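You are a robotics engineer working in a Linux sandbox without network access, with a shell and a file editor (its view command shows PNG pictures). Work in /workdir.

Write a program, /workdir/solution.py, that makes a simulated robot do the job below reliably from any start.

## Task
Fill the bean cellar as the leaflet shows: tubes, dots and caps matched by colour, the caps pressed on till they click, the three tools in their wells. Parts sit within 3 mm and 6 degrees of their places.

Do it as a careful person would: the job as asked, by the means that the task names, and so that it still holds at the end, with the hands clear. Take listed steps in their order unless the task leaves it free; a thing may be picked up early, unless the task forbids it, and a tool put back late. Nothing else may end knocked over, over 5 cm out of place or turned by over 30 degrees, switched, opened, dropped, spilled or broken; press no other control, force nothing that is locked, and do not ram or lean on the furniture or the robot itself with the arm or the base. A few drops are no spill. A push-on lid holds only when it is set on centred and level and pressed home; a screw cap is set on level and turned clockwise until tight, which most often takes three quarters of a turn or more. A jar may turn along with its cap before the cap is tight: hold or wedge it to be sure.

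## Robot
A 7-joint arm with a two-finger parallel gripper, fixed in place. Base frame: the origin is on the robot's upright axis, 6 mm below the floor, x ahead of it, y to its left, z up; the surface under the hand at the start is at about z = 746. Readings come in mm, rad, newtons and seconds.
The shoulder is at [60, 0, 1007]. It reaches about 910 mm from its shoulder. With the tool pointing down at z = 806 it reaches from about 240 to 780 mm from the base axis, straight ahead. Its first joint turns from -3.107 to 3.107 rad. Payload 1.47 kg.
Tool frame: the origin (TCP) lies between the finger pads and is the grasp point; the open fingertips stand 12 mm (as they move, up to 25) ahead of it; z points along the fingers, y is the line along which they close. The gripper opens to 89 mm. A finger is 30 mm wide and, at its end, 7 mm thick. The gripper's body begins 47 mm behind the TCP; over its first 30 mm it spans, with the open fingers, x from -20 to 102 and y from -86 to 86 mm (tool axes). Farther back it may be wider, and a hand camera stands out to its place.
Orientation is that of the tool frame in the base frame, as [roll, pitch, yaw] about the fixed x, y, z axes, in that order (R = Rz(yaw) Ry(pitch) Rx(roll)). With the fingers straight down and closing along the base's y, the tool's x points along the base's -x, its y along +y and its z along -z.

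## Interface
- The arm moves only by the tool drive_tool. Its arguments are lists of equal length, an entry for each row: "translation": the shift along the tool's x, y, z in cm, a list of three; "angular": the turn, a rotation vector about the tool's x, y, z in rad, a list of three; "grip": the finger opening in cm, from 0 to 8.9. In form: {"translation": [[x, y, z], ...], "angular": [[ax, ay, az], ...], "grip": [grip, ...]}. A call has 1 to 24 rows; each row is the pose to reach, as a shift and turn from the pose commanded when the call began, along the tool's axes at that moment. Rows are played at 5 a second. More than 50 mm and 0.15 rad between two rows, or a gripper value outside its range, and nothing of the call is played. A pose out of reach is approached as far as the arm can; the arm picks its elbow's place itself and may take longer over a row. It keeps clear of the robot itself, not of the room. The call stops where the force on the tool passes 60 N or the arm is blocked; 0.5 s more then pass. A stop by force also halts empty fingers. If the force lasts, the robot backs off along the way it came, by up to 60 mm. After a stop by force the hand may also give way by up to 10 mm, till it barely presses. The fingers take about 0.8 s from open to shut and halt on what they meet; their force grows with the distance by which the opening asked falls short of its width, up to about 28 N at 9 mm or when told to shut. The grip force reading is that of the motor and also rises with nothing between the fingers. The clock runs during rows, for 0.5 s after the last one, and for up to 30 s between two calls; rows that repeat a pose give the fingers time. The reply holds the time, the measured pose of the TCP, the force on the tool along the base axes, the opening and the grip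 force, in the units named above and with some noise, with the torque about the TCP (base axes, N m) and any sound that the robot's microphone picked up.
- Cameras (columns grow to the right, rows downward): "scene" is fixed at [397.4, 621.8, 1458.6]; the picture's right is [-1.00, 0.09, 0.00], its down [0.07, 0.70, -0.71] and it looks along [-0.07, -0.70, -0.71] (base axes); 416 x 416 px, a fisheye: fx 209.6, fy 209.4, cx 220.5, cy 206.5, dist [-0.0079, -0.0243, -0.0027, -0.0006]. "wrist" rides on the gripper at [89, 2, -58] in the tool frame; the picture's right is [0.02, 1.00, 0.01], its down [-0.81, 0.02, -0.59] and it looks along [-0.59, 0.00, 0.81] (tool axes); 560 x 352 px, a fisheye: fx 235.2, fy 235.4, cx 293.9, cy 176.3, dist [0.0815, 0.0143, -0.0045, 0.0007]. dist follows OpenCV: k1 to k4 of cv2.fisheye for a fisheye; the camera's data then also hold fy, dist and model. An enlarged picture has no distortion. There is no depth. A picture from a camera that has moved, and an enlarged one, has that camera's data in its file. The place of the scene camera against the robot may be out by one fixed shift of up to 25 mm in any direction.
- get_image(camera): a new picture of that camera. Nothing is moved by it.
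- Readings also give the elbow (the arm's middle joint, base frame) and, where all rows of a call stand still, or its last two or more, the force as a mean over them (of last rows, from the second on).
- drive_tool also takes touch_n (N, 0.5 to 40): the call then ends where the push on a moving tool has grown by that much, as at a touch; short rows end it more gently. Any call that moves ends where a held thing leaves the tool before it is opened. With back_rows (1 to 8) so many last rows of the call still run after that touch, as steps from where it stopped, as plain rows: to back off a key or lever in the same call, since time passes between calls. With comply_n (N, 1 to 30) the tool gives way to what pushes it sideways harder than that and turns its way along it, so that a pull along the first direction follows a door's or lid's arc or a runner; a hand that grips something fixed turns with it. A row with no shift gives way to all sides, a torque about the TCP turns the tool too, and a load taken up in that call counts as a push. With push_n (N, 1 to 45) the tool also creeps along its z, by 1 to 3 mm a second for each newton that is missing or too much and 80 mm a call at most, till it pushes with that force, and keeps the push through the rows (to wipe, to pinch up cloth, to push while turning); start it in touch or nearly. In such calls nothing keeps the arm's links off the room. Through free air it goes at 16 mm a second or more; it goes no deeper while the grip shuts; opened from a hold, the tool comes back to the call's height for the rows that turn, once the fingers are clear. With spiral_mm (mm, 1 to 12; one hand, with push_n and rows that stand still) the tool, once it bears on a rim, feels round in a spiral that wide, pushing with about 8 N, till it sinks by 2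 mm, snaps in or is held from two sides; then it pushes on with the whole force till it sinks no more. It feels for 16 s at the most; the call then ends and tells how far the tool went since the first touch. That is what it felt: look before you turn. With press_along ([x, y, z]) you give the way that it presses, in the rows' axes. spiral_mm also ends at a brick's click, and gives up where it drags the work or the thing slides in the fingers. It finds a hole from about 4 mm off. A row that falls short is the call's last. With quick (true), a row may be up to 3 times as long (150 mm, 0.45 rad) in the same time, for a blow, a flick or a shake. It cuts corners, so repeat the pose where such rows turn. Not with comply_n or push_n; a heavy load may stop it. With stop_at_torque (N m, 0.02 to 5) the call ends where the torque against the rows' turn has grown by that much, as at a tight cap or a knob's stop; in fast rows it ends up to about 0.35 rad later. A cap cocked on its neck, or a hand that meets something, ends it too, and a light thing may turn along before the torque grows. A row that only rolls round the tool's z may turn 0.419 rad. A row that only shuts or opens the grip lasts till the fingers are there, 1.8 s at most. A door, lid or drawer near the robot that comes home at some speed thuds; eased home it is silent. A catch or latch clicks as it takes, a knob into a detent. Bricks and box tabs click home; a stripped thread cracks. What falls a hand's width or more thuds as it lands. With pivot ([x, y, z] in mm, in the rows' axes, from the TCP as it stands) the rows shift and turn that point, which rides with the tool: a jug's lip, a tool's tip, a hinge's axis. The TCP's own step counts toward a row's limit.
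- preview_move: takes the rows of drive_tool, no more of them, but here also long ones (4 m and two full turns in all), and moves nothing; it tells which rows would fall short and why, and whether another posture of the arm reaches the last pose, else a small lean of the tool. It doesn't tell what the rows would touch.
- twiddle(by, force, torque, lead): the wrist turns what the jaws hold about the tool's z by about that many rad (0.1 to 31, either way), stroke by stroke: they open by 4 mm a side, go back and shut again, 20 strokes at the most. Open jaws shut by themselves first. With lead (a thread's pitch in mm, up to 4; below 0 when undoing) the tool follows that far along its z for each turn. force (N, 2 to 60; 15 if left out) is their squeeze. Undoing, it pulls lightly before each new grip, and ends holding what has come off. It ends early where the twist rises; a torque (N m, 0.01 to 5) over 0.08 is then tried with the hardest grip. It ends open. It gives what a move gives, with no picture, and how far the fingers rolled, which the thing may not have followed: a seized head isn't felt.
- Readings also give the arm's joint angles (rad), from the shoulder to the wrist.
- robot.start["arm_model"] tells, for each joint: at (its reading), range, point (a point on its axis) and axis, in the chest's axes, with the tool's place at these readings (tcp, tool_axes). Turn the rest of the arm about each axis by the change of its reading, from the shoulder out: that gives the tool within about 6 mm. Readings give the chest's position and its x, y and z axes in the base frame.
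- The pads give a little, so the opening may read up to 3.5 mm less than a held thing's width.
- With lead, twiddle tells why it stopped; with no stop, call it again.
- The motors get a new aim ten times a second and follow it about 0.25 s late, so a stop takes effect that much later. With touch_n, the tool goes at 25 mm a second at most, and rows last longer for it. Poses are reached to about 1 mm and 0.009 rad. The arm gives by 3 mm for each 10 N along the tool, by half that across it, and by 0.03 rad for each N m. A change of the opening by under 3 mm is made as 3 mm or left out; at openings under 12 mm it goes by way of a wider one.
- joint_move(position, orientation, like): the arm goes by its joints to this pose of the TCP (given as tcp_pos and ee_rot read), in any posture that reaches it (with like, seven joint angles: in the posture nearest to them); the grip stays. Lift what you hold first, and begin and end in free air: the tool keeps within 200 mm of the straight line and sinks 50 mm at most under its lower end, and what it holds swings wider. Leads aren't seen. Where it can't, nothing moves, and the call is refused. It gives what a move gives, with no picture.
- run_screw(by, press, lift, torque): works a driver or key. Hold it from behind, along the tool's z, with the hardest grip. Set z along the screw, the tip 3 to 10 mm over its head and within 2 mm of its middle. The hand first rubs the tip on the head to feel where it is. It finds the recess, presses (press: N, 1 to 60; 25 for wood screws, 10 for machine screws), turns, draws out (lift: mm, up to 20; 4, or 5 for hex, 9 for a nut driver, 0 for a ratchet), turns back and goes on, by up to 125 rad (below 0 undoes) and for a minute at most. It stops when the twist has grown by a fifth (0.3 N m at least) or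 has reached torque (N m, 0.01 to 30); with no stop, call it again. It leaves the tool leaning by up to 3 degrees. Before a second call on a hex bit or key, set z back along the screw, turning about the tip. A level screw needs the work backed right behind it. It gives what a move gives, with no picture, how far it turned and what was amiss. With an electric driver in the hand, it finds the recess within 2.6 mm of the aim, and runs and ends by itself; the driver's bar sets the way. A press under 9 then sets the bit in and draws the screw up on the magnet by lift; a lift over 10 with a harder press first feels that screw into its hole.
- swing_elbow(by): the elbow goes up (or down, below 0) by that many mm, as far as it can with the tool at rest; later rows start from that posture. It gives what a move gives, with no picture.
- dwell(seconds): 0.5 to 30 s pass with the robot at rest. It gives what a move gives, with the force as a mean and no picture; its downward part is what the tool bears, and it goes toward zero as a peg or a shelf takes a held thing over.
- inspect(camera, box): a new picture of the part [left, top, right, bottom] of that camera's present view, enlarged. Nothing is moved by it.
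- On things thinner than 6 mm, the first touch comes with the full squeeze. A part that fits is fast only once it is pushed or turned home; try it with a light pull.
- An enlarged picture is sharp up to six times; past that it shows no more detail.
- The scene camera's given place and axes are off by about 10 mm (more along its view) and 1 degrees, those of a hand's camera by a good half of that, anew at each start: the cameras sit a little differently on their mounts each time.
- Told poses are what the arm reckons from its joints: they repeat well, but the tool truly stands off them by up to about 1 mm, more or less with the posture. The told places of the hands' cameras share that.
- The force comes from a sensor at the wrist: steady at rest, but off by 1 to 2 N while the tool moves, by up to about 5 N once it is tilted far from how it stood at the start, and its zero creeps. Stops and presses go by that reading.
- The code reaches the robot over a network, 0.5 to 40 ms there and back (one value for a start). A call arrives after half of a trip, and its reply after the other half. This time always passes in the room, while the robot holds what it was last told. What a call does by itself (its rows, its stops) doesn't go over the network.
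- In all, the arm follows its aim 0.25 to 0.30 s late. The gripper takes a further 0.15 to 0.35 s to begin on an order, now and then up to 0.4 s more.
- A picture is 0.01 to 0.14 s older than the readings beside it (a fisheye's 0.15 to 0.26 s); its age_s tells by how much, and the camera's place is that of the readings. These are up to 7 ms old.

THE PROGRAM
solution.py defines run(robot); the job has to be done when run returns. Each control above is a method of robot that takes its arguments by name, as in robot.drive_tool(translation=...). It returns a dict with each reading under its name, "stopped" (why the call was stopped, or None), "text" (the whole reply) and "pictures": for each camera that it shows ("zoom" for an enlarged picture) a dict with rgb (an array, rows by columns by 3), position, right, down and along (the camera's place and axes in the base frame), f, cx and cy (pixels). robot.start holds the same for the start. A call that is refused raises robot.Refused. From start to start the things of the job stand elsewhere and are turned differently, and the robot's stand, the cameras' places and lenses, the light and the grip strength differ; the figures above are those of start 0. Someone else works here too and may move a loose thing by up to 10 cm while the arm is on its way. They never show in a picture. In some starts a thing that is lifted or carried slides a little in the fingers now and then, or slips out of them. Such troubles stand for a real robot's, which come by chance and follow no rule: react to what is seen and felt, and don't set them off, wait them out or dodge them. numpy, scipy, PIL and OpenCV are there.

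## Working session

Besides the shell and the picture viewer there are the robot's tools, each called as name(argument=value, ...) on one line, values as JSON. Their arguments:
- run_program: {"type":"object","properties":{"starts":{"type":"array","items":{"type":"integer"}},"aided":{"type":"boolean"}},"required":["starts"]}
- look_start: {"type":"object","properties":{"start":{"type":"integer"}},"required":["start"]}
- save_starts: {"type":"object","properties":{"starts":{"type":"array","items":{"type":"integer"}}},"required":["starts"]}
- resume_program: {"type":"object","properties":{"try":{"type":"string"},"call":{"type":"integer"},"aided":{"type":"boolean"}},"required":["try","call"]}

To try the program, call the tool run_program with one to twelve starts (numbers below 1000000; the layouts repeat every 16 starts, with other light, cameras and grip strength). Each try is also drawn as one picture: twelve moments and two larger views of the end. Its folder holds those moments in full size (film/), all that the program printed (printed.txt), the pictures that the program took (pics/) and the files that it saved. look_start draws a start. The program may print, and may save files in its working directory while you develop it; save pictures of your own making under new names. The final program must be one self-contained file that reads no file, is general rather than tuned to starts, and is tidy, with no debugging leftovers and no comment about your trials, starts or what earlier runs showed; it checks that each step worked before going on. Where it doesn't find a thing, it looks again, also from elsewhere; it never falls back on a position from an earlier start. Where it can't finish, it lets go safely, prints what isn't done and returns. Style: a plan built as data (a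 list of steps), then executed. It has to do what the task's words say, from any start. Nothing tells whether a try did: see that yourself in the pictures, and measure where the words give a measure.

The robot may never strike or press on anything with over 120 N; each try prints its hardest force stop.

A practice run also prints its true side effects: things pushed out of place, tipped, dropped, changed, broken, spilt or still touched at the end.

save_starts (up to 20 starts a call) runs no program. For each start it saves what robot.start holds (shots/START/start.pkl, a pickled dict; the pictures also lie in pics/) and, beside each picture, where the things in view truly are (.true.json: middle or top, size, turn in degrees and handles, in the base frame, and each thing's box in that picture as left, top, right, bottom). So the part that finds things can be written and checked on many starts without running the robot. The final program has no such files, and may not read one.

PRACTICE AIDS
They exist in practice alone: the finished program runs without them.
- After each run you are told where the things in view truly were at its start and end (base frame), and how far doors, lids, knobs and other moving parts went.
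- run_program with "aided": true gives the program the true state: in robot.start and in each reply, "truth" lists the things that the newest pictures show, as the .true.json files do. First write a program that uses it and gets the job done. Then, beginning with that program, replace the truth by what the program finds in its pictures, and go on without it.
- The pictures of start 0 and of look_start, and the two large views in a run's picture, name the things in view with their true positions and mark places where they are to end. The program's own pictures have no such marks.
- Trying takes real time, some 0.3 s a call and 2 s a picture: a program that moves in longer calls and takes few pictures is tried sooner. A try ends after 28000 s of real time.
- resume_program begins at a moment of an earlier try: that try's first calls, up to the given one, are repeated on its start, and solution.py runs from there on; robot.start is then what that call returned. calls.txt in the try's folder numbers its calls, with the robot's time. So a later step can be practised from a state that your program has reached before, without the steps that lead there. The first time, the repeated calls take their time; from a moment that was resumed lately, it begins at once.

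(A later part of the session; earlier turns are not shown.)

run_program(starts=[0,17,18,35,4,37,6,39,40,41], aided=true)

```text
start 0: the program ran to its end; ended at 1561 s after 852 calls; force stops 0; side effects: none; picture: runs/015_start0/film.png
truly, at the start (base frame, mm): bean cellar block middle [515.0, 309.0, 767.0], turned -31.0 degrees; red bean tube middle [603.0, 14.0, 796.0], turned 86.0 degrees; orange bean tube middle [170.0, 546.0, 791.0], turned -89.0 degrees; yellow bean tube middle [647.0, -34.0, 796.0], turned 27.0 degrees; green bean tube middle [612.0, 111.0, 796.0], turned 158.0 degrees; blue bean tube middle [559.0, 63.0, 796.0], turned 28.0 degrees; purple bean tube middle [656.0, 62.0, 796.0], turned 142.0 degrees; bean funnel middle [243.0, 399.0, 782.0], turned -109.0 degrees; bean mister middle [761.0, 89.0, 789.0], turned 71.0 degrees; grinder brush middle [693.0, 164.0, 794.0], turned -163.0 degrees; red tube cap middle [356.0, 528.0, 772.0], turned -49.0 degrees; orange tube cap middle [249.0, 501.0, 772.0], turned 112.0 degrees; yellow tube cap middle [299.0, 583.0, 772.0], turned -157.0 degrees; green tube cap middle [369.0, 441.0, 772.0], turned 124.0 degrees; blue tube cap middle [401.0, 500.0, 772.0], turned -26.0 degrees; purple tube cap middle [325.0, 484.0, 772.0], turned 91.0 degrees
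truly, at the end (base frame, mm): bean cellar block middle [515.0, 309.0, 767.0], turned -31.0 degrees; red bean tube middle [169.0, 546.0, 761.0], turned -60.0 degrees; orange bean tube middle [471.0, 369.0, 803.0], turned -124.0 degrees; yellow bean tube middle [509.0, 345.0, 803.0], turned -21.0 degrees; green bean tube middle [549.0, 322.0, 803.0], turned 140.0 degrees; blue bean tube middle [588.0, 298.0, 803.0], turned 6.0 degrees; purple bean tube middle [627.0, 275.0, 803.0], turned 119.0 degrees; bean funnel middle [425.0, 327.0, 789.0], turned -161.0 degrees; bean mister middle [500.0, 283.0, 796.0], turned 123.0 degrees; grinder brush middle [573.0, 239.0, 801.0], turned -119.0 degrees; red tube cap middle [353.0, 530.0, 772.0], turned -53.0 degrees; orange tube cap middle [471.0, 369.0, 844.0], turned -161.0 degrees; yellow tube cap middle [302.0, 591.0, 772.0], turned -137.0 degrees; green tube cap middle [549.0, 322.0, 844.0], turned 32.0 degrees; blue tube cap middle [588.0, 298.0, 844.0], turned -30.0 degrees; purple tube cap middle [627.0, 275.0, 844.0], turned 13.0 degrees
70 red tube: there is no good way to take it
170 red tube: held like this, there is no room for the hand at i
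179 red tube: something was in the way
187 red tube: something was in the way
195 red tube: something was in the way
203 red tube: something was in the way
GIVEUP 203 red tube [169.0, 546.0, 761.0] 90
375 yellow cap: there is no good way to take it
394 yellow cap: held like this, there is no room for the hand at
440 yellow cap: it stuck on the way in
495 yellow cap: it stuck on the way in
530 yellow cap: it stuck on the way in
583 yellow cap: it stuck on the way in
618 yellow cap: it stuck on the way in
635 yellow cap: it has shifted
GIVEUP 635 yellow cap [302.0, 591.0, 772.0] 180
The bean cellar is filled.
missed taps 50 snaps [41, 41, 40, 41] real 3200 cpu 186 47:DROP red tube ; 112:DROP yellow tube ; 288:DROP orange cap ; 357:DROP yellow cap ; 407:slid 6 ; 439:the tool went since the first touch: [-0.2, 0.5, - ; 463:slid 7 ; 494:the tool went since the first touch: [-0.4, 0.4, - ; 529:the tool went since the first touch: [-0.7, 0.2, - ; 551:slid 7 ; 582:the tool went since the first touch: [-0.2, 0.4, - ; 617:the tool went since the first touch: [-0.3, 0.4, -

start 17: the program ran to its end; ended at 1769 s after 958 calls; force stops 0; side effects: cellar funnel on the floor; cellar mister was dropped, not set down; picture: runs/015_start17/film.png
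truly, at the start (base frame, mm): bean cellar block middle [482.0, 363.0, 761.0], turned 48.0 degrees; red bean tube middle [662.0, 164.0, 790.0], turned -11.0 degrees; orange bean tube middle [216.0, 691.0, 785.0], turned 48.0 degrees; yellow bean tube middle [612.0, 205.0, 790.0], turned -35.0 degrees; green bean tube middle [617.0, 110.0, 790.0], turned -131.0 degrees; blue bean tube middle [567.0, 152.0, 790.0], turned 113.0 degrees; purple bean tube middle [667.0, 68.0, 790.0], turned 166.0 degrees; bean funnel middle [221.0, 497.0, 776.0], turned 140.0 degrees; bean mister middle [761.0, 204.0, 783.0], turned 9.0 degrees; grinder brush middle [685.0, 269.0, 788.0], turned 90.0 degrees; red tube cap middle [308.0, 561.0, 766.0], turned -7.0 degrees; orange tube cap middle [295.0, 640.0, 766.0], turned 6.0 degrees; yellow tube cap middle [251.0, 591.0, 766.0], turned 77.0 degrees; green tube cap middle [325.0, 511.0, 766.0], turned 142.0 degrees; blue tube cap middle [373.0, 540.0, 766.0], turned 84.0 degrees; purple tube cap middle [347.0, 611.0, 766.0], turned -147.0 degrees
truly, at the end (base frame, mm): bean cellar block middle [482.0, 363.0, 761.0], turned 48.0 degrees; red bean tube middle [386.0, 298.0, 797.0], turned 31.0 degrees; orange bean tube middle [416.0, 331.0, 797.0], turned 19.0 degrees; yellow bean tube middle [446.0, 364.0, 797.0], turned -4.0 degrees; green bean tube middle [476.0, 399.0, 797.0], turned -95.0 degrees; blue bean tube middle [506.0, 433.0, 797.0], turned 145.0 degrees; purple bean tube middle [536.0, 466.0, 797.0], turned -143.0 degrees; bean mister middle [746.0, 201.0, 784.0], turned -12.0 degrees; grinder brush middle [561.0, 407.0, 795.0], turned 26.0 degrees; red tube cap middle [307.0, 567.0, 766.0], turned 49.0 degrees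; orange tube cap middle [416.0, 331.0, 837.0], turned 20.0 degrees; yellow tube cap middle [254.0, 597.0, 766.0], turned 75.0 degrees; green tube cap middle [476.0, 399.0, 837.0], turned 90.0 degrees; blue tube cap middle [506.0, 433.0, 837.0], turned 95.0 degrees; purple tube cap middle [536.0, 466.0, 837.0], turned -163.0 degrees; bean tube board middle [675.0, 179.0, 749.0], turned 140.0 degrees
201 purple tube: something was in the way
267 red cap: it has shifted
359 yellow cap: there is no good way to take it
368 red cap: it has shifted
414 red cap: it did not go in
427 yellow cap: it is no longer where it was
452 yellow cap: it has shifted
499 red cap: it did not go in
535 red cap: it stuck on the way in
590 yellow cap: it stuck on the way in
625 yellow cap: it stuck on the way in
642 red cap: it has shifted
GIVEUP 642 red cap [307.0, 567.0, 766.0] 180
651 yellow cap: it has shifted
GIVEUP 651 yellow cap [254.0, 597.0, 766.0] 180
GIVEUP 779 funnel [968.0, -908.0, 18.0] 72
916 GONE mister [746.0, 200.0, 784.0]
916 mister: it was not found
The bean cellar is filled.
missed taps 48 snaps [29, 32, 19, 33] real 3359 cpu 334 169:DROP purple tube ; 241:DROP red cap ; 280:DROP orange cap ; 344:DROP yellow cap ; 414:the tool went since the first touch: [0.6, 0.6, -0 ; 499:the tool went since the first touch: [0.9, 0.4, -0 ; 534:the tool went since the first touch: [-0.8, 0.9, - ; 589:the tool went since the first touch: [0.4, 0.6, -0 ; 624:the tool went since the first touch: [-0.3, -1.2,  ; 779:DROP funnel ; 779:heard: thud, thud ; 790:DROP mister ; 835:out of reach, approached as far as the arm can: ro

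start 18: the program ran to its end; ended at 1125 s after 658 calls; force stops 0; side effects: cellar mister on the floor; picture: runs/015_start18/film.png
truly, at the start (base frame, mm): bean cellar block middle [396.0, 279.0, 753.0], turned 55.0 degrees; red bean tube middle [344.0, 499.0, 781.0], turned -87.0 degrees; orange bean tube middle [205.0, 532.0, 781.0], turned -157.0 degrees; yellow bean tube middle [252.0, 490.0, 781.0], turned -29.0 degrees; green bean tube middle [297.0, 541.0, 781.0], turned -177.0 degrees; blue bean tube middle [299.0, 449.0, 781.0], turned -133.0 degrees; purple bean tube middle [250.0, 583.0, 781.0], turned -40.0 degrees; bean funnel middle [720.0, 125.0, 767.0], turned 74.0 degrees; bean mister middle [161.0, 581.0, 769.0], turned -146.0 degrees; grinder brush middle [227.0, 390.0, 779.0], turned 43.0 degrees; red tube cap middle [613.0, -15.0, 757.0], turned 77.0 degrees; orange tube cap middle [650.0, 51.0, 757.0], turned -61.0 degrees; yellow tube cap middle [623.0, 91.0, 757.0], turned -24.0 degrees; green tube cap middle [652.0, -42.0, 757.0], turned 80.0 degrees; blue tube cap middle [585.0, 40.0, 757.0], turned -24.0 degrees; purple tube cap middle [690.0, 14.0, 757.0], turned 32.0 degrees
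truly, at the end (base frame, mm): bean cellar block middle [396.0, 279.0, 753.0], turned 55.0 degrees; red bean tube middle [312.0, 205.0, 787.0], turned -106.0 degrees; orange bean tube middle [338.0, 240.0, 787.0], turned 151.0 degrees; yellow bean tube middle [361.0, 276.0, 787.0], turned 133.0 degrees; green bean tube middle [387.0, 312.0, 787.0], turned 165.0 degrees; blue bean tube middle [411.0, 347.0, 787.0], turned -152.0 degrees; purple bean tube middle [436.0, 384.0, 787.0], turned -116.0 degrees; bean funnel middle [374.0, 195.0, 774.0], turned 29.0 degrees; grinder brush middle [467.0, 330.0, 785.0], turned -86.0 degrees; red tube cap middle [312.0, 205.0, 827.0], turned 121.0 degrees; orange tube cap middle [338.0, 240.0, 827.0], turned -99.0 degrees; yellow tube cap middle [361.0, 276.0, 827.0], turned 37.0 degrees; green tube cap middle [387.0, 312.0, 827.0], turned 153.0 degrees; blue tube cap middle [411.0, 347.0, 827.0], turned 42.0 degrees; purple tube cap middle [436.0, 384.0, 827.0], turned 28.0 degrees; bean cellar leaflet middle [652.0, 511.0, 866.0], turned -54.0 degrees
112 yellow tube: there is no good way to take it
132 yellow tube: held like this, there is no room for the hand a
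GIVEUP 584 mister [-142.0, 654.0, 12.0] 106
588 brush: it is no longer where it was
The bean cellar is filled.
missed taps 8 snaps [0, 19, 20, 20, 17, 16] real 2013 cpu 157 96:DROP yellow tube ; 217:DROP purple tube ; 283:the tool went since the first touch: [3.7, 0.4, -2 ; 283:stopped in row 3: it sank and bears again, or is h ; 326:DROP orange cap ; 496:DROP purple cap ; 584:DROP mister ; 584:heard: thud, thud

start 35: the program ran to its end; ended at 1592 s after 873 calls; force stops 0; side effects: none; picture: runs/015_start35/film.png
truly, at the start (base frame, mm): bean cellar block middle [473.0, -124.0, 765.0], turned -15.0 degrees; red bean tube middle [554.0, 202.0, 796.0], turned -70.0 degrees; orange bean tube middle [458.0, 285.0, 790.0], turned -145.0 degrees; yellow bean tube middle [474.0, 141.0, 796.0], turned 42.0 degrees; green bean tube middle [610.0, 93.0, 790.0], turned -40.0 degrees; blue bean tube middle [547.0, 134.0, 796.0], turned 19.0 degrees; purple bean tube middle [467.0, 72.0, 796.0], turned 0.0 degrees; bean funnel middle [577.0, -424.0, 781.0], turned -107.0 degrees; bean mister middle [530.0, 286.0, 783.0], turned -85.0 degrees; grinder brush middle [369.0, 97.0, 793.0], turned -128.0 degrees; red tube cap middle [488.0, -326.0, 770.0], turned 167.0 degrees; orange tube cap middle [448.0, -467.0, 770.0], turned 22.0 degrees; yellow tube cap middle [371.0, -488.0, 770.0], turned -41.0 degrees; green tube cap middle [380.0, -418.0, 770.0], turned 67.0 degrees; blue tube cap middle [423.0, -321.0, 770.0], turned -71.0 degrees; purple tube cap middle [477.0, -403.0, 770.0], turned 74.0 degrees
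truly, at the end (base frame, mm): bean cellar block middle [473.0, -124.0, 765.0], turned -15.0 degrees; red bean tube middle [366.0, -65.0, 803.0], turned 56.0 degrees; orange bean tube middle [412.0, -77.0, 803.0], turned 164.0 degrees; yellow bean tube middle [458.0, -90.0, 803.0], turned -9.0 degrees; green bean tube middle [504.0, -102.0, 803.0], turned -13.0 degrees; blue bean tube middle [550.0, -115.0, 803.0], turned 49.0 degrees; purple bean tube middle [596.0, -127.0, 803.0], turned 114.0 degrees; bean funnel middle [378.0, -132.0, 788.0], turned -75.0 degrees; bean mister middle [464.0, -155.0, 796.0], turned -90.0 degrees; grinder brush middle [552.0, -178.0, 801.0], turned 125.0 degrees; red tube cap middle [366.0, -65.0, 846.0], turned -140.0 degrees; orange tube cap middle [412.0, -77.0, 846.0], turned 87.0 degrees; yellow tube cap middle [458.0, -90.0, 846.0], turned 30.0 degrees; green tube cap middle [504.0, -102.0, 846.0], turned 135.0 degrees; blue tube cap middle [550.0, -115.0, 846.0], turned -102.0 degrees; purple tube cap middle [596.0, -127.0, 846.0], turned 103.0 degrees
280 blue tube: there is no good way to take it
324 purple tube: there is no good way to take it
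342 blue tube: held like this, there is no room for the hand at 
391 purple tube: held like this, there is no room for the hand a
701 funnel: there is no good way to take it
722 funnel: held like this, there is no room for the hand at its
The bean cellar is filled.
missed taps 9 snaps [20, 26, 16, 21, 21, 26] real 2815 cpu 396 48:DROP red tube ; 265:DROP blue tube ; 293:DROP purple tube ; 571:DROP blue cap ; 673:DROP funnel ; 703:out of reach, approached as far as the arm can: ro ; 704:out of reach, approached as far as the arm can: ro ; 759:DROP mister ; 821:the tool went since the first touch: [-1.1, -1.6,  ; 821:stopped in row 3: it sank and bears again, or is h

start 4: the program ran to its end; ended at 920 s after 555 calls; force stops 0; side effects: none; picture: runs/015_start4/film.png
truly, at the start (base frame, mm): bean cellar block middle [540.0, 379.0, 765.0], turned 9.0 degrees; red bean tube middle [323.0, 667.0, 792.0], turned 145.0 degrees; orange bean tube middle [234.0, 659.0, 787.0], turned -50.0 degrees; yellow bean tube middle [390.0, 546.0, 792.0], turned -138.0 degrees; green bean tube middle [497.0, 636.0, 787.0], turned 52.0 degrees; blue bean tube middle [374.0, 634.0, 792.0], turned -162.0 degrees; purple bean tube middle [339.0, 579.0, 792.0], turned 107.0 degrees; bean funnel middle [751.0, 239.0, 779.0], turned 147.0 degrees; bean mister middle [172.0, 582.0, 780.0], turned 159.0 degrees; grinder brush middle [330.0, 480.0, 790.0], turned -41.0 degrees; red tube cap middle [692.0, 148.0, 769.0], turned -112.0 degrees; orange tube cap middle [598.0, 149.0, 769.0], turned 122.0 degrees; yellow tube cap middle [628.0, 111.0, 769.0], turned 13.0 degrees; green tube cap middle [748.0, 139.0, 769.0], turned 117.0 degrees; blue tube cap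 middle [630.0, 202.0, 769.0], turned -160.0 degrees; purple tube cap middle [712.0, 85.0, 769.0], turned -10.0 degrees
truly, at the end (base frame, mm): bean cellar block middle [540.0, 380.0, 765.0], turned 9.0 degrees; red bean tube middle [433.0, 390.0, 798.0], turned 138.0 degrees; orange bean tube middle [474.0, 396.0, 798.0], turned -101.0 degrees; yellow bean tube middle [516.0, 402.0, 798.0], turned -170.0 degrees; green bean tube middle [557.0, 409.0, 798.0], turned 2.0 degrees; blue bean tube middle [598.0, 415.0, 798.0], turned 154.0 degrees; purple bean tube middle [640.0, 422.0, 798.0], turned 84.0 degrees; bean funnel middle [467.0, 340.0, 785.0], turned -133.0 degrees; bean mister middle [545.0, 353.0, 792.0], turned 178.0 degrees; grinder brush middle [623.0, 364.0, 796.0], turned -17.0 degrees; red tube cap middle [433.0, 390.0, 836.0], turned 48.0 degrees; orange tube cap middle [474.0, 396.0, 836.0], turned 173.0 degrees; yellow tube cap middle [516.0, 402.0, 836.0], turned 38.0 degrees; green tube cap middle [557.0, 409.0, 836.0], turned 129.0 degrees; blue tube cap middle [598.0, 415.0, 836.0], turned -156.0 degrees; purple tube cap middle [640.0, 422.0, 836.0], turned 9.0 degrees
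166 blue tube: there is no good way to take it
215 blue tube: held like this, there is no room for the hand at 
The bean cellar is filled.
missed taps 4 snaps [14, 13, 13, 12, 11, 15] real 1719 cpu 111 151:DROP blue tube ; 168:out of reach, approached as far as the arm can: ro ; 169:out of reach, approached as far as the arm can: ro

start 37: the program ran to its end; ended at 1536 s after 849 calls; force stops 0; side effects: none; picture: runs/015_start37/film.png
truly, at the start (base frame, mm): bean cellar block middle [552.0, 301.0, 763.0], turned 37.0 degrees; red bean tube middle [345.0, 492.0, 793.0], turned 124.0 degrees; orange bean tube middle [308.0, 550.0, 793.0], turned -5.0 degrees; yellow bean tube middle [407.0, 532.0, 793.0], turned 123.0 degrees; green bean tube middle [559.0, 468.0, 788.0], turned 56.0 degrees; blue bean tube middle [381.0, 435.0, 793.0], turned 119.0 degrees; purple bean tube middle [371.0, 589.0, 793.0], turned -64.0 degrees; bean funnel middle [811.0, 146.0, 778.0], turned -176.0 degrees; bean mister middle [233.0, 483.0, 786.0], turned 19.0 degrees; grinder brush middle [289.0, 395.0, 791.0], turned -44.0 degrees; red tube cap middle [657.0, 55.0, 768.0], turned 119.0 degrees; orange tube cap middle [668.0, 146.0, 768.0], turned -115.0 degrees; yellow tube cap middle [622.0, 97.0, 768.0], turned 167.0 degrees; green tube cap middle [708.0, -33.0, 768.0], turned -45.0 degrees; blue tube cap middle [758.0, 16.0, 768.0], turned 156.0 degrees; purple tube cap middle [720.0, 106.0, 768.0], turned 104.0 degrees
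truly, at the end (base frame, mm): bean cellar block middle [552.0, 301.0, 763.0], turned 37.0 degrees; red bean tube middle [441.0, 254.0, 800.0], turned 85.0 degrees; orange bean tube middle [479.0, 282.0, 800.0], turned -33.0 degrees; yellow bean tube middle [516.0, 311.0, 800.0], turned 86.0 degrees; green bean tube middle [554.0, 339.0, 800.0], turned -131.0 degrees; blue bean tube middle [591.0, 367.0, 800.0], turned 82.0 degrees; purple bean tube middle [628.0, 397.0, 800.0], turned -86.0 degrees; bean funnel middle [501.0, 223.0, 786.0], turned -75.0 degrees; bean mister middle [572.0, 276.0, 793.0], turned -53.0 degrees; grinder brush middle [642.0, 330.0, 798.0], turned 157.0 degrees; red tube cap middle [441.0, 254.0, 843.0], turned 176.0 degrees; orange tube cap middle [479.0, 282.0, 843.0], turned -121.0 degrees; yellow tube cap middle [516.0, 311.0, 843.0], turned 168.0 degrees; green tube cap middle [554.0, 339.0, 843.0], turned -35.0 degrees; blue tube cap middle [692.0, 429.0, 751.0], turned -87.0 degrees; purple tube cap middle [381.0, 438.0, 765.0], turned -141.0 degrees
141 green tube: there is no good way to take it
153 blue tube: it found no way there; nothing moved
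156 blue tube: it found no way there; nothing moved
210 green tube: held like this, there is no room for the hand at
229 green tube: held like this, there is no room for the hand at
285 red cap: it is no longer where it was
477 blue cap: there is no good way to take it
518 purple cap: it has shifted
518 blue cap: there is no good way to take it
518 blue cap: there is no good way to take it
527 purple cap: it has shifted
575 purple cap: it stuck on the way in
583 blue cap: there is no good way to take it
583 blue cap: there is no good way to take it
602 purple cap: held like this, there is no room for the hand at
613 purple cap: it has shifted
613 blue cap: there is no good way to take it
GIVEUP 613 blue cap [692.0, 429.0, 751.0] 180
621 purple cap: something was in the way
GIVEUP 621 purple cap [381.0, 438.0, 765.0] 153
674 mister: there is no good way to take it
693 mister: held like this, there is no room for the hand at its
754 brush: it has shifted
764 brush: the fingers did not close on it
786 brush: something was in the way
790 brush: it is no longer where it was
The bean cellar is filled.
missed taps 13 snaps [21, 21, 19, 13] real 2678 cpu 212 124:DROP green tube ; 151:out of reach, approached as far as the arm can: ro ; 152:out of reach, approached as far as the arm can: ro ; 153:out of reach, approached as far as the arm can: ro ; 154:REFUSED joint_move ; 155:out of reach, approached as far as the arm can: ro ; 156:out of reach, approached as far as the arm can: ro ; 157:REFUSED joint_move ; 166:out of reach, approached as far as the arm can: ro ; 167:out of reach, approached as far as the arm can: ro ; 462:DROP blue cap ; 492:DROP purple cap ; 542:slid 7 ; 574:the tool went since the first touch: [0.0, -0.3, - ; 659:DROP mister ;

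start 6: the program ran to its end; ended at 807 s after 487 calls; force stops 0; side effects: cellar mister on the floor; cellar tube red broken; picture: runs/015_start6/film.png
truly, at the start (base frame, mm): bean cellar block middle [480.0, 198.0, 757.0], turned -4.0 degrees; red bean tube middle [851.0, 117.0, 786.0], turned 17.0 degrees; orange bean tube middle [199.0, 503.0, 781.0], turned 123.0 degrees; yellow bean tube middle [254.0, 568.0, 781.0], turned -135.0 degrees; green bean tube middle [809.0, 62.0, 786.0], turned -145.0 degrees; blue bean tube middle [757.0, 100.0, 786.0], turned -90.0 degrees; purple bean tube middle [799.0, 156.0, 786.0], turned 98.0 degrees; bean funnel middle [341.0, 467.0, 772.0], turned 49.0 degrees; bean mister middle [706.0, 139.0, 779.0], turned 159.0 degrees; grinder brush middle [740.0, -5.0, 784.0], turned -71.0 degrees; red tube cap middle [347.0, 339.0, 762.0], turned 137.0 degrees; orange tube cap middle [316.0, 282.0, 762.0], turned -60.0 degrees; yellow tube cap middle [221.0, 409.0, 762.0], turned -46.0 degrees; green tube cap middle [246.0, 315.0, 762.0], turned 38.0 degrees; blue tube cap middle [299.0, 383.0, 762.0], turned 180.0 degrees; purple tube cap middle [178.0, 349.0, 762.0], turned -108.0 degrees
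truly, at the end (base frame, mm): bean cellar block middle [480.0, 198.0, 757.0], turned -4.0 degrees; red bean tube middle [-11742.0, -1316.0, -60003.0], turned -122.0 degrees; orange bean tube middle [414.0, 230.0, 793.0], turned 74.0 degrees; yellow bean tube middle [459.0, 228.0, 793.0], turned 165.0 degrees; green bean tube middle [503.0, 225.0, 793.0], turned -145.0 degrees; blue bean tube middle [549.0, 222.0, 793.0], turned -103.0 degrees; purple bean tube middle [593.0, 219.0, 793.0], turned 82.0 degrees; bean funnel middle [394.0, 175.0, 779.0], turned 30.0 degrees; bean mister middle [507.0, -93.0, 8.0], turned 109.0 degrees; grinder brush middle [563.0, 164.0, 791.0], turned -29.0 degrees; red tube cap middle [347.0, 339.0, 762.0], turned 137.0 degrees; orange tube cap middle [414.0, 230.0, 833.0], turned -141.0 degrees; yellow tube cap middle [459.0, 228.0, 833.0], turned -23.0 degrees; green tube cap middle [503.0, 225.0, 833.0], turned 8.0 degrees; blue tube cap middle [549.0, 222.0, 833.0], turned 123.0 degrees; purple tube cap middle [593.0, 219.0, 833.0], turned -167.0 degrees
GIVEUP 47 red tube [-11742.0, -1316.0, -60003.0] 90
GIVEUP 415 mister [446.0, -111.0, 35.0] 131
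The bean cellar is filled.
missed taps 0 snaps [17, 24, 16, 22, 32] real 1507 cpu 96 47:DROP red tube ; 47:heard: crash ; 216:DROP yellow cap ; 415:DROP mister ; 415:heard: thud, thud ; 417:out of reach, approached as far as the arm can: ro ; 418:out of reach, approached as far as the arm can: ro ; 429:DROP brush

start 39: the program ran to its end; ended at 1756 s after 890 calls; force stops 0; side effects: none; picture: runs/015_start39/film.png
truly, at the start (base frame, mm): bean cellar block middle [478.0, 323.0, 761.0], turned -58.0 degrees; red bean tube middle [620.0, 35.0, 789.0], turned -172.0 degrees; orange bean tube middle [551.0, 137.0, 789.0], turned -172.0 degrees; yellow bean tube middle [190.0, 635.0, 784.0], turned -128.0 degrees; green bean tube middle [586.0, 86.0, 789.0], turned -14.0 degrees; blue bean tube middle [675.0, 72.0, 789.0], turned 53.0 degrees; purple bean tube middle [641.0, 123.0, 789.0], turned -37.0 degrees; bean funnel middle [266.0, 517.0, 775.0], turned -3.0 degrees; bean mister middle [484.0, 75.0, 782.0], turned -61.0 degrees; grinder brush middle [537.0, -4.0, 787.0], turned -40.0 degrees; red tube cap middle [199.0, 439.0, 766.0], turned 146.0 degrees; orange tube cap middle [227.0, 344.0, 766.0], turned 178.0 degrees; yellow tube cap middle [134.0, 435.0, 766.0], turned -43.0 degrees; green tube cap middle [239.0, 404.0, 766.0], turned 134.0 degrees; blue tube cap middle [138.0, 484.0, 766.0], turned -164.0 degrees; purple tube cap middle [188.0, 393.0, 766.0], turned 15.0 degrees
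truly, at the end (base frame, mm): bean cellar block middle [478.0, 323.0, 761.0], turned -58.0 degrees; red bean tube middle [379.0, 466.0, 766.0], turned -134.0 degrees; orange bean tube middle [321.0, 392.0, 756.0], turned -30.0 degrees; yellow bean tube middle [216.0, 704.0, 756.0], turned 66.0 degrees; green bean tube middle [512.0, 320.0, 795.0], turned 33.0 degrees; blue bean tube middle [535.0, 283.0, 795.0], turned 134.0 degrees; purple bean tube middle [557.0, 247.0, 795.0], turned -94.0 degrees; bean funnel middle [411.0, 377.0, 782.0], turned -118.0 degrees; bean mister middle [454.0, 308.0, 789.0], turned 151.0 degrees; grinder brush middle [496.0, 240.0, 793.0], turned -148.0 degrees; red tube cap middle [199.0, 439.0, 766.0], turned 146.0 degrees; orange tube cap middle [227.0, 344.0, 766.0], turned 178.0 degrees; yellow tube cap middle [134.0, 435.0, 766.0], turned -43.0 degrees; green tube cap middle [512.0, 320.0, 834.0], turned -109.0 degrees; blue tube cap middle [535.0, 283.0, 834.0], turned 46.0 degrees; purple tube cap middle [394.0, 323.0, 759.0], turned -174.0 degrees
151 GONE red tube [377.0, 466.0, 766.0]
151 red tube: it was not found
297 GONE orange tube [429.0, 378.0, 794.0]
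297 orange tube: it was not found
326 yellow tube: there is no good way to take it
346 yellow tube: held like this, there is no room for the hand a
362 yellow tube: there is no good way to take it
362 yellow tube: there is no good way to take it
362 yellow tube: there is no good way to take it
362 yellow tube: there is no good way to take it
GIVEUP 362 yellow tube [216.0, 704.0, 756.0] 90
374 green tube: it found no way there; nothing moved
376 green tube: it found no way there; nothing moved
675 purple cap: there is no good way to take it
675 purple cap: there is no good way to take it
675 purple cap: there is no good way to take it
675 purple cap: there is no good way to take it
675 purple cap: there is no good way to take it
675 purple cap: there is no good way to take it
GIVEUP 675 purple cap [394.0, 323.0, 759.0] 90
767 mister: there is no good way to take it
830 brush: it has shifted
839 brush: it has shifted
The bean cellar is filled.
missed taps 4 snaps [40, 39] real 3219 cpu 705 51:DROP red tube ; 164:DROP orange tube ; 185:out of reach, approached as far as the arm can: ro ; 186:out of reach, approached as far as the arm can: ro ; 310:DROP yellow tube ; 373:out of reach, approached as far as the arm can: ro ; 374:out of reach, approached as far as the arm can: ro ; 375:REFUSED joint_move ; 375:out of reach, approached as far as the arm can: ro ; 376:out of reach, approached as far as the arm can: ro ; 377:REFUSED joint_move ; 385:out of reach, approached as far as the arm can: ro ; 386:out of reach, approached as far as the arm can: ro ; 398:DROP blue tube ; 541:DROP

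start 40: the program ran to its end; ended at 1179 s after 672 calls; force stops 0; side effects: cellar tube purple broken; picture: runs/015_start40/film.png
truly, at the start (base frame, mm): bean cellar block middle [462.0, -303.0, 762.0], turned 141.0 degrees; red bean tube middle [475.0, 60.0, 789.0], turned 129.0 degrees; orange bean tube middle [538.0, -2.0, 789.0], turned 123.0 degrees; yellow bean tube middle [471.0, -61.0, 789.0], turned 12.0 degrees; green bean tube middle [596.0, -159.0, 785.0], turned 152.0 degrees; blue bean tube middle [473.0, 0.0, 789.0], turned -100.0 degrees; purple bean tube middle [540.0, 58.0, 789.0], turned -50.0 degrees; bean funnel middle [463.0, -543.0, 776.0], turned -21.0 degrees; bean mister middle [384.0, 139.0, 778.0], turned 111.0 degrees; grinder brush middle [383.0, -44.0, 787.0], turned -179.0 degrees; red tube cap middle [312.0, -488.0, 767.0], turned -73.0 degrees; orange tube cap middle [392.0, -606.0, 767.0], turned -2.0 degrees; yellow tube cap middle [383.0, -534.0, 767.0], turned -67.0 degrees; green tube cap middle [319.0, -636.0, 767.0], turned 160.0 degrees; blue tube cap middle [358.0, -486.0, 767.0], turned -135.0 degrees; purple tube cap middle [299.0, -573.0, 767.0], turned -52.0 degrees
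truly, at the end (base frame, mm): bean cellar block middle [461.0, -302.0, 762.0], turned 141.0 degrees; red bean tube middle [527.0, -388.0, 796.0], turned 86.0 degrees; orange bean tube middle [493.0, -362.0, 796.0], turned 80.0 degrees; yellow bean tube middle [461.0, -335.0, 796.0], turned 10.0 degrees; green bean tube middle [428.0, -309.0, 796.0], turned 60.0 degrees; blue bean tube middle [395.0, -284.0, 796.0], turned -169.0 degrees; purple bean tube middle [-7167.0, 14102.0, -59999.0], turned -12.0 degrees; bean funnel middle [541.0, -329.0, 783.0], turned 111.0 degrees; bean mister middle [478.0, -280.0, 789.0], turned -33.0 degrees; grinder brush middle [416.0, -231.0, 794.0], turned 95.0 degrees; red tube cap middle [527.0, -388.0, 834.0], turned -50.0 degrees; orange tube cap middle [493.0, -362.0, 834.0], turned 19.0 degrees; yellow tube cap middle [461.0, -335.0, 834.0], turned -62.0 degrees; blue tube cap middle [395.0, -284.0, 834.0], turned -131.0 degrees; purple tube cap middle [299.0, -573.0, 767.0], turned -52.0 degrees; bean cellar leaflet middle [787.0, -270.0, 876.0], turned -107.0 degrees
62 red tube: there is no good way to take it
140 green tube: it is no longer where it was
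GIVEUP 216 purple tube [-7167.0, 14102.0, -59999.0] 93
224 red cap: it is no longer where it was
391 green cap: something was in the way
440 green cap: it is no longer where it was
461 green cap: something was in the way
469 green cap: something was in the way
478 green cap: something was in the way
487 green cap: something was in the way
GIVEUP 487 green cap [473.0, -404.0, 752.0] 180
The bean cellar is filled.
missed taps 4 snaps [30, 25, 36, 17] real 2122 cpu 181 47:DROP red tube ; 178:out of reach, approached as far as the arm can: ro ; 216:DROP purple tube ; 216:heard: crash ; 369:DROP green cap ; 500:DROP funnel ; 531:slid 11 ; 555:DROP mister ; 610:DROP brush

start 41: the program ran to its end; ended at 1431 s after 807 calls; force stops 0; side effects: none; picture: runs/015_start41/film.png
truly, at the start (base frame, mm): bean cellar block middle [406.0, 279.0, 755.0], turned -43.0 degrees; red bean tube middle [597.0, 181.0, 785.0], turned 172.0 degrees; orange bean tube middle [647.0, 135.0, 785.0], turned -115.0 degrees; yellow bean tube middle [647.0, 234.0, 785.0], turned 124.0 degrees; green bean tube middle [382.0, 484.0, 780.0], turned 51.0 degrees; blue bean tube middle [696.0, 188.0, 785.0], turned 55.0 degrees; purple bean tube middle [696.0, 89.0, 785.0], turned -13.0 degrees; bean funnel middle [229.0, 555.0, 770.0], turned -174.0 degrees; bean mister middle [542.0, 98.0, 778.0], turned -3.0 degrees; grinder brush middle [617.0, 28.0, 783.0], turned 169.0 degrees; red tube cap middle [218.0, 432.0, 760.0], turned 147.0 degrees; orange tube cap middle [133.0, 521.0, 760.0], turned -125.0 degrees; yellow tube cap middle [123.0, 424.0, 760.0], turned 28.0 degrees; green tube cap middle [150.0, 375.0, 760.0], turned 0.0 degrees; blue tube cap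 middle [80.0, 476.0, 760.0], turned -101.0 degrees; purple tube cap middle [162.0, 466.0, 760.0], turned 78.0 degrees
truly, at the end (base frame, mm): bean cellar block middle [406.0, 279.0, 755.0], turned -43.0 degrees; red bean tube middle [340.0, 380.0, 792.0], turned -151.0 degrees; orange bean tube middle [374.0, 349.0, 792.0], turned -148.0 degrees; yellow bean tube middle [408.0, 317.0, 792.0], turned 92.0 degrees; green bean tube middle [442.0, 285.0, 792.0], turned -83.0 degrees; blue bean tube middle [477.0, 253.0, 792.0], turned 8.0 degrees; purple bean tube middle [510.0, 222.0, 792.0], turned -48.0 degrees; bean funnel middle [169.0, 430.0, 782.0], turned 20.0 degrees; bean mister middle [385.0, 257.0, 785.0], turned 24.0 degrees; grinder brush middle [448.0, 197.0, 790.0], turned -147.0 degrees; red tube cap middle [340.0, 380.0, 834.0], turned 39.0 degrees; orange tube cap middle [374.0, 349.0, 834.0], turned 141.0 degrees; yellow tube cap middle [408.0, 317.0, 834.0], turned 75.0 degrees; green tube cap middle [442.0, 285.0, 834.0], turned -108.0 degrees; blue tube cap middle [91.0, 446.0, 760.0], turned 10.0 degrees; purple tube cap middle [510.0, 222.0, 834.0], turned -13.0 degrees
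452 blue cap: there is no good way to take it
498 blue cap: something was in the way
518 blue cap: held like this, there is no room for the hand at i
528 blue cap: something was in the way
535 blue cap: something was in the way
542 blue cap: something was in the way
GIVEUP 542 blue cap [91.0, 446.0, 760.0] 180
575 funnel: there is no good way to take it
581 funnel: it is no longer where it was
613 funnel: it is no longer where it was
646 funnel: it is no longer where it was
666 funnel: it is no longer where it was
711 funnel: it is no longer where it was
GIVEUP 711 funnel [169.0, 430.0, 782.0] 180
The bean cellar is filled.
missed taps 3 snaps [38, 37, 37, 39, 39] real 2482 cpu 216 118:DROP green tube ; 297:DROP yellow cap ; 370:DROP green cap ; 434:DROP blue cap ; 555:DROP funnel ; 724:DROP mister
```

```bash
cd /workdir && cat > dev/tm.sh <<'E'
#!/bin/bash
# measures, grasps, troubles only
awk -F'[][ ]' -v a=$2 -v b=$3 '{ if ($2>=a && $2<=b) print }' /workdir/runs/$1/trace.txt | grep "measure\|grasp\|TROUBLE\|best\|SET_DOWN\|TOUCH\|MOVED\|reach," | sed -e 's/ [0-9]*s\]/]/' -e 's/measure //' -e 's/ d \[[^]]*\] ax \[[^]]*\]//' -e 's/  */ /g' -e 's/ tcp was.*//' -e 's/stopped in //' | cut -c1-${4:-150}
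E
chmod +x dev/tm.sh; dev/tm.sh 015_start0 357 412; echo; dev/tm.sh 015_start40 369 470;  echo; dev/tm.sh 015_start41 445 535 | grep -v "tube\|purple"
```

```text
[357] MOVED blue tube cap [401.0, 500.0, 772.0] [405.0, 502.0, 772.0] 0
[357] TROUBLE go it slipped out of the fingers
[367] best [('0.68', [388, 470, 772], 170), ('0.56', [385, 474, 767], 11), ('0.36', [391, 463, 759], 74)] next 0.26
[371] confirm cap 0.81 mid [386.8 467.2 767. ] /177 T[387 470 772]/180
[371] confirm cap 0.75 mid [386.8 468.6 768.5] /5 T[387 470 772]/180
[371] confirm cap 0.83 mid [386.2 467.6 768.8] /0 T[387 470 772]/180
[375] confirm cap 0.76 mid [390.8 465.1 760.4] /0 T[387 470 772]/180
[375] confirm cap 0.85 mid [387.5 469.8 770.1] /178 T[387 470 772]/180
[375] TROUBLE choose_grasp there is no good way to take it
[375] grasp [-179. 21. 55.] az 55 open 50 room 7.6
[380] reach_for cap 0.69 mid [387. 467.7 768.1] /178 T[387 470 772]/180
[382] reach_for cap 0.75 mid [386.5 468.2 769.3] /178 T[387 470 772]/180
[384] reach_for cap 0.52 mid [387.6 469. 770.5] /179 T[387 470 772]/180
[386] SET_DOWN
[391] d 24 t2 [386.2 467.8 790.5] F [0 0 0] w 36.4 row 12: TOUCH T[386 471 772]/180
[394] set_down cap 0.71 mid [386.5 468. 767.8] /178 T[386 471 772]/180
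[394] set_down cap 0.72 mid [387. 468.8 769.3] /1 T[386 471 772]/180
[394] TROUBLE hover held like this, there is no room for the hand at its place
[394] grasp [-180. -17. 72.] az 55 open 50 room 6.9
[398] reach_for cap 0.84 mid [386.5 469. 768.4] /0 T[386 471 772]/180
[400] reach_for cap 0.82 mid [386.3 466.6 765.1] /0 T[386 471 772]/180
[402] reach_for cap 0.89 mid [386. 466.5 765.7] /0 T[386 471 772]/180
[407] gauge_held cap 0.81 mid [507.1 345.1 949.5] /0 T[510 345 955]/180
[409] verify tube 0.89 mid [509.9 344.5 802.1] /0 T[509 345 803]/0

[369] TROUBLE go it slipped out of the fingers
[376] best [('0.45', [474, -405, 752], 6), ('0.39', [473, -403, 757], 138), ('0.25', [461, -411, 781], 23)] next 0.00
[380] confirm cap 0.95 mid [ 471.8 -403.4 750.9] /2 T[ 473 -404 752]/180
[380] confirm cap 0.87 mid [ 471.8 -403.2 748.3] /179 T[ 473 -404 752]/180
[380] confirm cap 0.86 mid [ 470.9 -403.1 747.7] /0 T[ 473 -404 752]/180
[384] confirm cap 0.65 mid [ 470.8 -405.2 751.9] /13 T[ 473 -404 752]/180
[384] confirm cap 0.57 mid [ 471.3 -405. 746.9] /177 T[ 473 -404 752]/180
[384] confirm cap 0.61 mid [ 472.4 -404.3 751.9] /0 T[ 473 -404 752]/180
[384] grasp [-172. -29. 54.] az -45 open 47 room 2.7
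[388] reach_for cap 0.84 mid [ 473.2 -403.7 760.1] /14 T[ 473 -404 752]/180
[390] reach_for cap 0.75 mid [ 473. -402.8 760.9] /17 T[ 473 -404 752]/180
[391] d 8 t5 [ 472. -411.7 797.7] F [0 0 0] w 47.2 row 6: TOUCH T[ 473 -404 752]/180
[391] TROUBLE reach_for something was in the way
[391] grasp [180. -0. -58.] az -58 open 47 room 28.9
[396] reach_for cap 0.99 mid [ 357.5 -485.3 766.5] /0 T[ 358 -486 767]/0
[398] reach_for cap 0.98 mid [ 357.5 -485.3 766.5] /0 T[ 358 -486 767]/0
[400] reach_for cap 0.92 mid [ 357.4 -485.2 766.2] /0 T[ 358 -486 767]/0
[405] gauge_held cap 0.79 mid [ 394.8 -282.4 955.3] /1 T[ 395 -283 956]/1
[407] verify tube 0.86 mid [ 394.4 -283.1 795. ] /0 T[ 395 -284 796]/0
[411] gauge_held cap 0.66 mid [ 395.2 -283. 852.4] /1 T[ 396 -284 853]/0
[411] line_up tube 0.96 mid [ 394.8 -283.5 795.8] /0 T[ 396 -284 853]/0
[413] d 13 t5 [ 395.9 -283.8 862.9] F [-1 0 1] w 32.7 row 8: TOUCH T[ 396 -284 845]/0
[416] d 13 t5 [ 393.4 -282.7 862.2] F [0 0 1] w 32.7 row 9: TOUCH T[ 394 -283 844]/0
[419] d 13 t5 [ 394.8 -283.5 862.7] F [0 0 0] w 32.7 row 9: TOUCH T[ 395 -284 845]/0
[421] gauge_held cap 0.78 mid [ 394.6 -283.1 846.1] /0 T[ 395 -284 847]/0
[421] line_up tube 0.93 mid [ 395. -283.3 795.8] /0 T[ 395 -284 847]/0
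[424] d 7 t8 [ 393.9 -283.2 853. ] F [0 0 1] w 32.7 row 7: TOUCH T[ 394 -284 835]/0
[427] verify cap 0.97 mid [ 394.3 -283.2 834.4] /0 T[ 395 -284 835]/0
[432] d 14 t4 [ 394.6 -282.5 867.7] F [0 0 1] w 0.0 row 12: TOUCH T[ 395 -284 835]/0
[436] grasp [-179. -1. 50.] az -45 open 47 room -2.0
[440] reach_for cap 0.26 mid [ 475.4 -401.1 761.2] /15 T[ 473 -404 752]/180
[440] TROUBLE reach_for it is no longer where it was
[448] best [('0.38', [473, -406, 754], 7), ('0.31', [475, -403, 760], 138), ('0.23', [465, -411, 780], 157)] next 0.00
[451] confirm cap 0.76 mid [ 475.3 -403.5 758.6] /7 T[ 473 -404 752]/180
[451] confirm cap 0.89 mid [ 473. -403.9 751.6] /176 T[ 473 -404 752]/180
[451] confirm cap 0.81 mid [ 472. -403.2 751.5] /0 T[ 473 -404 752]/180
[455] confirm cap 0.71 mid [ 471.4 -404.8 746.4] /179 T[ 473 -404 752]/180
[455] confirm cap 0.61 mid [ 472.3 -404.2 751.7] /2 T[ 473 -404 752]/180
[455] confirm cap 0.64 mid [ 472.4 -404. 751.8] /0 T[ 473 -404 752]/180
[455] grasp [179. -56. 17.] az -45 open 47 room -1.8
[460] reach_for cap 0.78 mid [ 472.6 -403.9 751.6] /179 T[ 473 -404 752]/180
[461] d 21 t5 [ 463.1 -407.7 802.8] F [0 0 1] w 46.9 row 20: TOUCH T[ 473 -404 752]/180
[461] TROUBLE reach_for something was in the way
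[461] grasp [ 179. 23. -122.] az -44 open 41 room -0.9
[466] reach_for cap 0.64 mid [ 473.1 -403. 751.5] /178 T[ 473 -404 752]/180
[468] reach_for cap 0.72 mid [ 472.6 -403.5 751.1] /179 T[ 473 -404 752]/180
[469] d 8 t5 [ 473.6 -403.1 800.7] F [0 0 2] w 41.6 row 3: TOUCH T[ 473 -404 752]/180
[469] TROUBLE reach_for something was in the way
[469] grasp [179. -56. 17.] az -44 open 47 room -1.7

[446] confirm cap 0.74 mid [293.2 414.3 744.1] /176 T[293 414 744]/180
[446] confirm cap 0.81 mid [292.4 419.6 731.2] /19 T[293 414 744]/180
[452] confirm cap 0.75 mid [293. 421.1 733.8] /24 T[293 414 744]/180
[452] confirm cap 0.78 mid [296. 413.9 734.1] /171 T[293 414 744]/180
[452] TROUBLE choose_grasp there is no good way to take it
[452] grasp [-180. 0. 78.] az 78 open 51 room 22.3
[456] reach_for cap 0.96 mid [162.8 465.9 760. ] /0 T[162 466 760]/0
[458] reach_for cap 0.96 mid [162.7 465.7 759.5] /0 T[162 466 760]/0
[460] reach_for cap 0.98 mid [162.6 465.6 759.4] /0 T[162 466 760]/0
[465] gauge_held cap 0.80 mid [509.5 221.4 944.9] /0 T[510 222 946]/0
[472] gauge_held cap 0.78 mid [510.8 222.4 854.1] /0 T[511 223 855]/0
[475] d 7 t8 [511. 222.4 852.5] F [0 0 1] w 37.2 row 7: TOUCH T[511 223 836]/0
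[478] verify cap 0.94 mid [511. 222.3 835. ] /0 T[511 222 835]/0
[483] d 14 t4 [510.8 222.7 869. ] F [0 0 1] w 0.0 row 12: TOUCH T[511 223 835]/0
[491] grasp [172. 19. 143.] az 60 open 51 room 2.9
[495] reach_for cap 0.67 mid [294.2 413.2 742.8] /178 T[293 414 744]/180
[497] reach_for cap 0.72 mid [294.2 413.4 743.2] /179 T[293 414 744]/180
[498] d 10 t5 [293.8 412.4 764.8] F [0 0 1] w 51.3 row 9: TOUCH T[293 414 744]/180
[498] TROUBLE reach_for something was in the way
[498] grasp [-178. -57. -27.] az 61 open 45 room 4.5
[503] reach_for cap 0.80 mid [293. 413.5 743. ] /177 T[293 414 744]/180
[505] reach_for cap 0.82 mid [293. 413.7 743.7] /176 T[293 414 744]/180
[507] reach_for cap 0.97 mid [293.7 414. 742.5] /173 T[293 414 744]/180
[509] SET_DOWN
[515] d 24 t2 [ 81.6 495.4 780.7] F [0 0 1] w 37.2 row 9: TOUCH T[ 81 478 769]/92
[518] set_down cap 0.21 mid [ 86.3 469.5 772.3] /93 T[ 91 446 760]/180
[518] set_down cap 0.43 mid [ 87.3 468.8 772. ] /87 T[ 91 446 760]/180
[518] TROUBLE hover held like this, there is no room for the hand at its place
[518] grasp [180. 23. 87.] az 87 open 51 room 41.5
[525] reach_for cap 0.74 mid [ 90.9 456.3 767.7] /88 T[ 91 446 760]/180
[527] reach_for cap 0.55 mid [ 90.1 460.8 763.8] /95 T[ 91 446 760]/180
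[528] d 13 t5 [ 92.1 452.2 777.3] F [0 0 1] w 51.3 row 12: TOUCH T[ 91 446 760]/180
[528] TROUBLE reach_for something was in the way
[528] grasp [180. 0. 93.] az 86 open 51 room 77.1
[532] reach_for cap 0.61 mid [ 91.6 448.7 760.1] /78 T[ 91 446 760]/180
[534] reach_for cap 0.65 mid [ 91.6 448.5 759.2] /87 T[ 91 446 760]/180
[535] d 12 t5 [ 92.5 443.9 773.5] F [ 1 -1 1] w 51.3 row 10: TOUCH T[ 91 446 760]/180
[535] TROUBLE reach_for something was in the way
[535] grasp [180. 23. 99.] az 86 open 51 room 24.8
```

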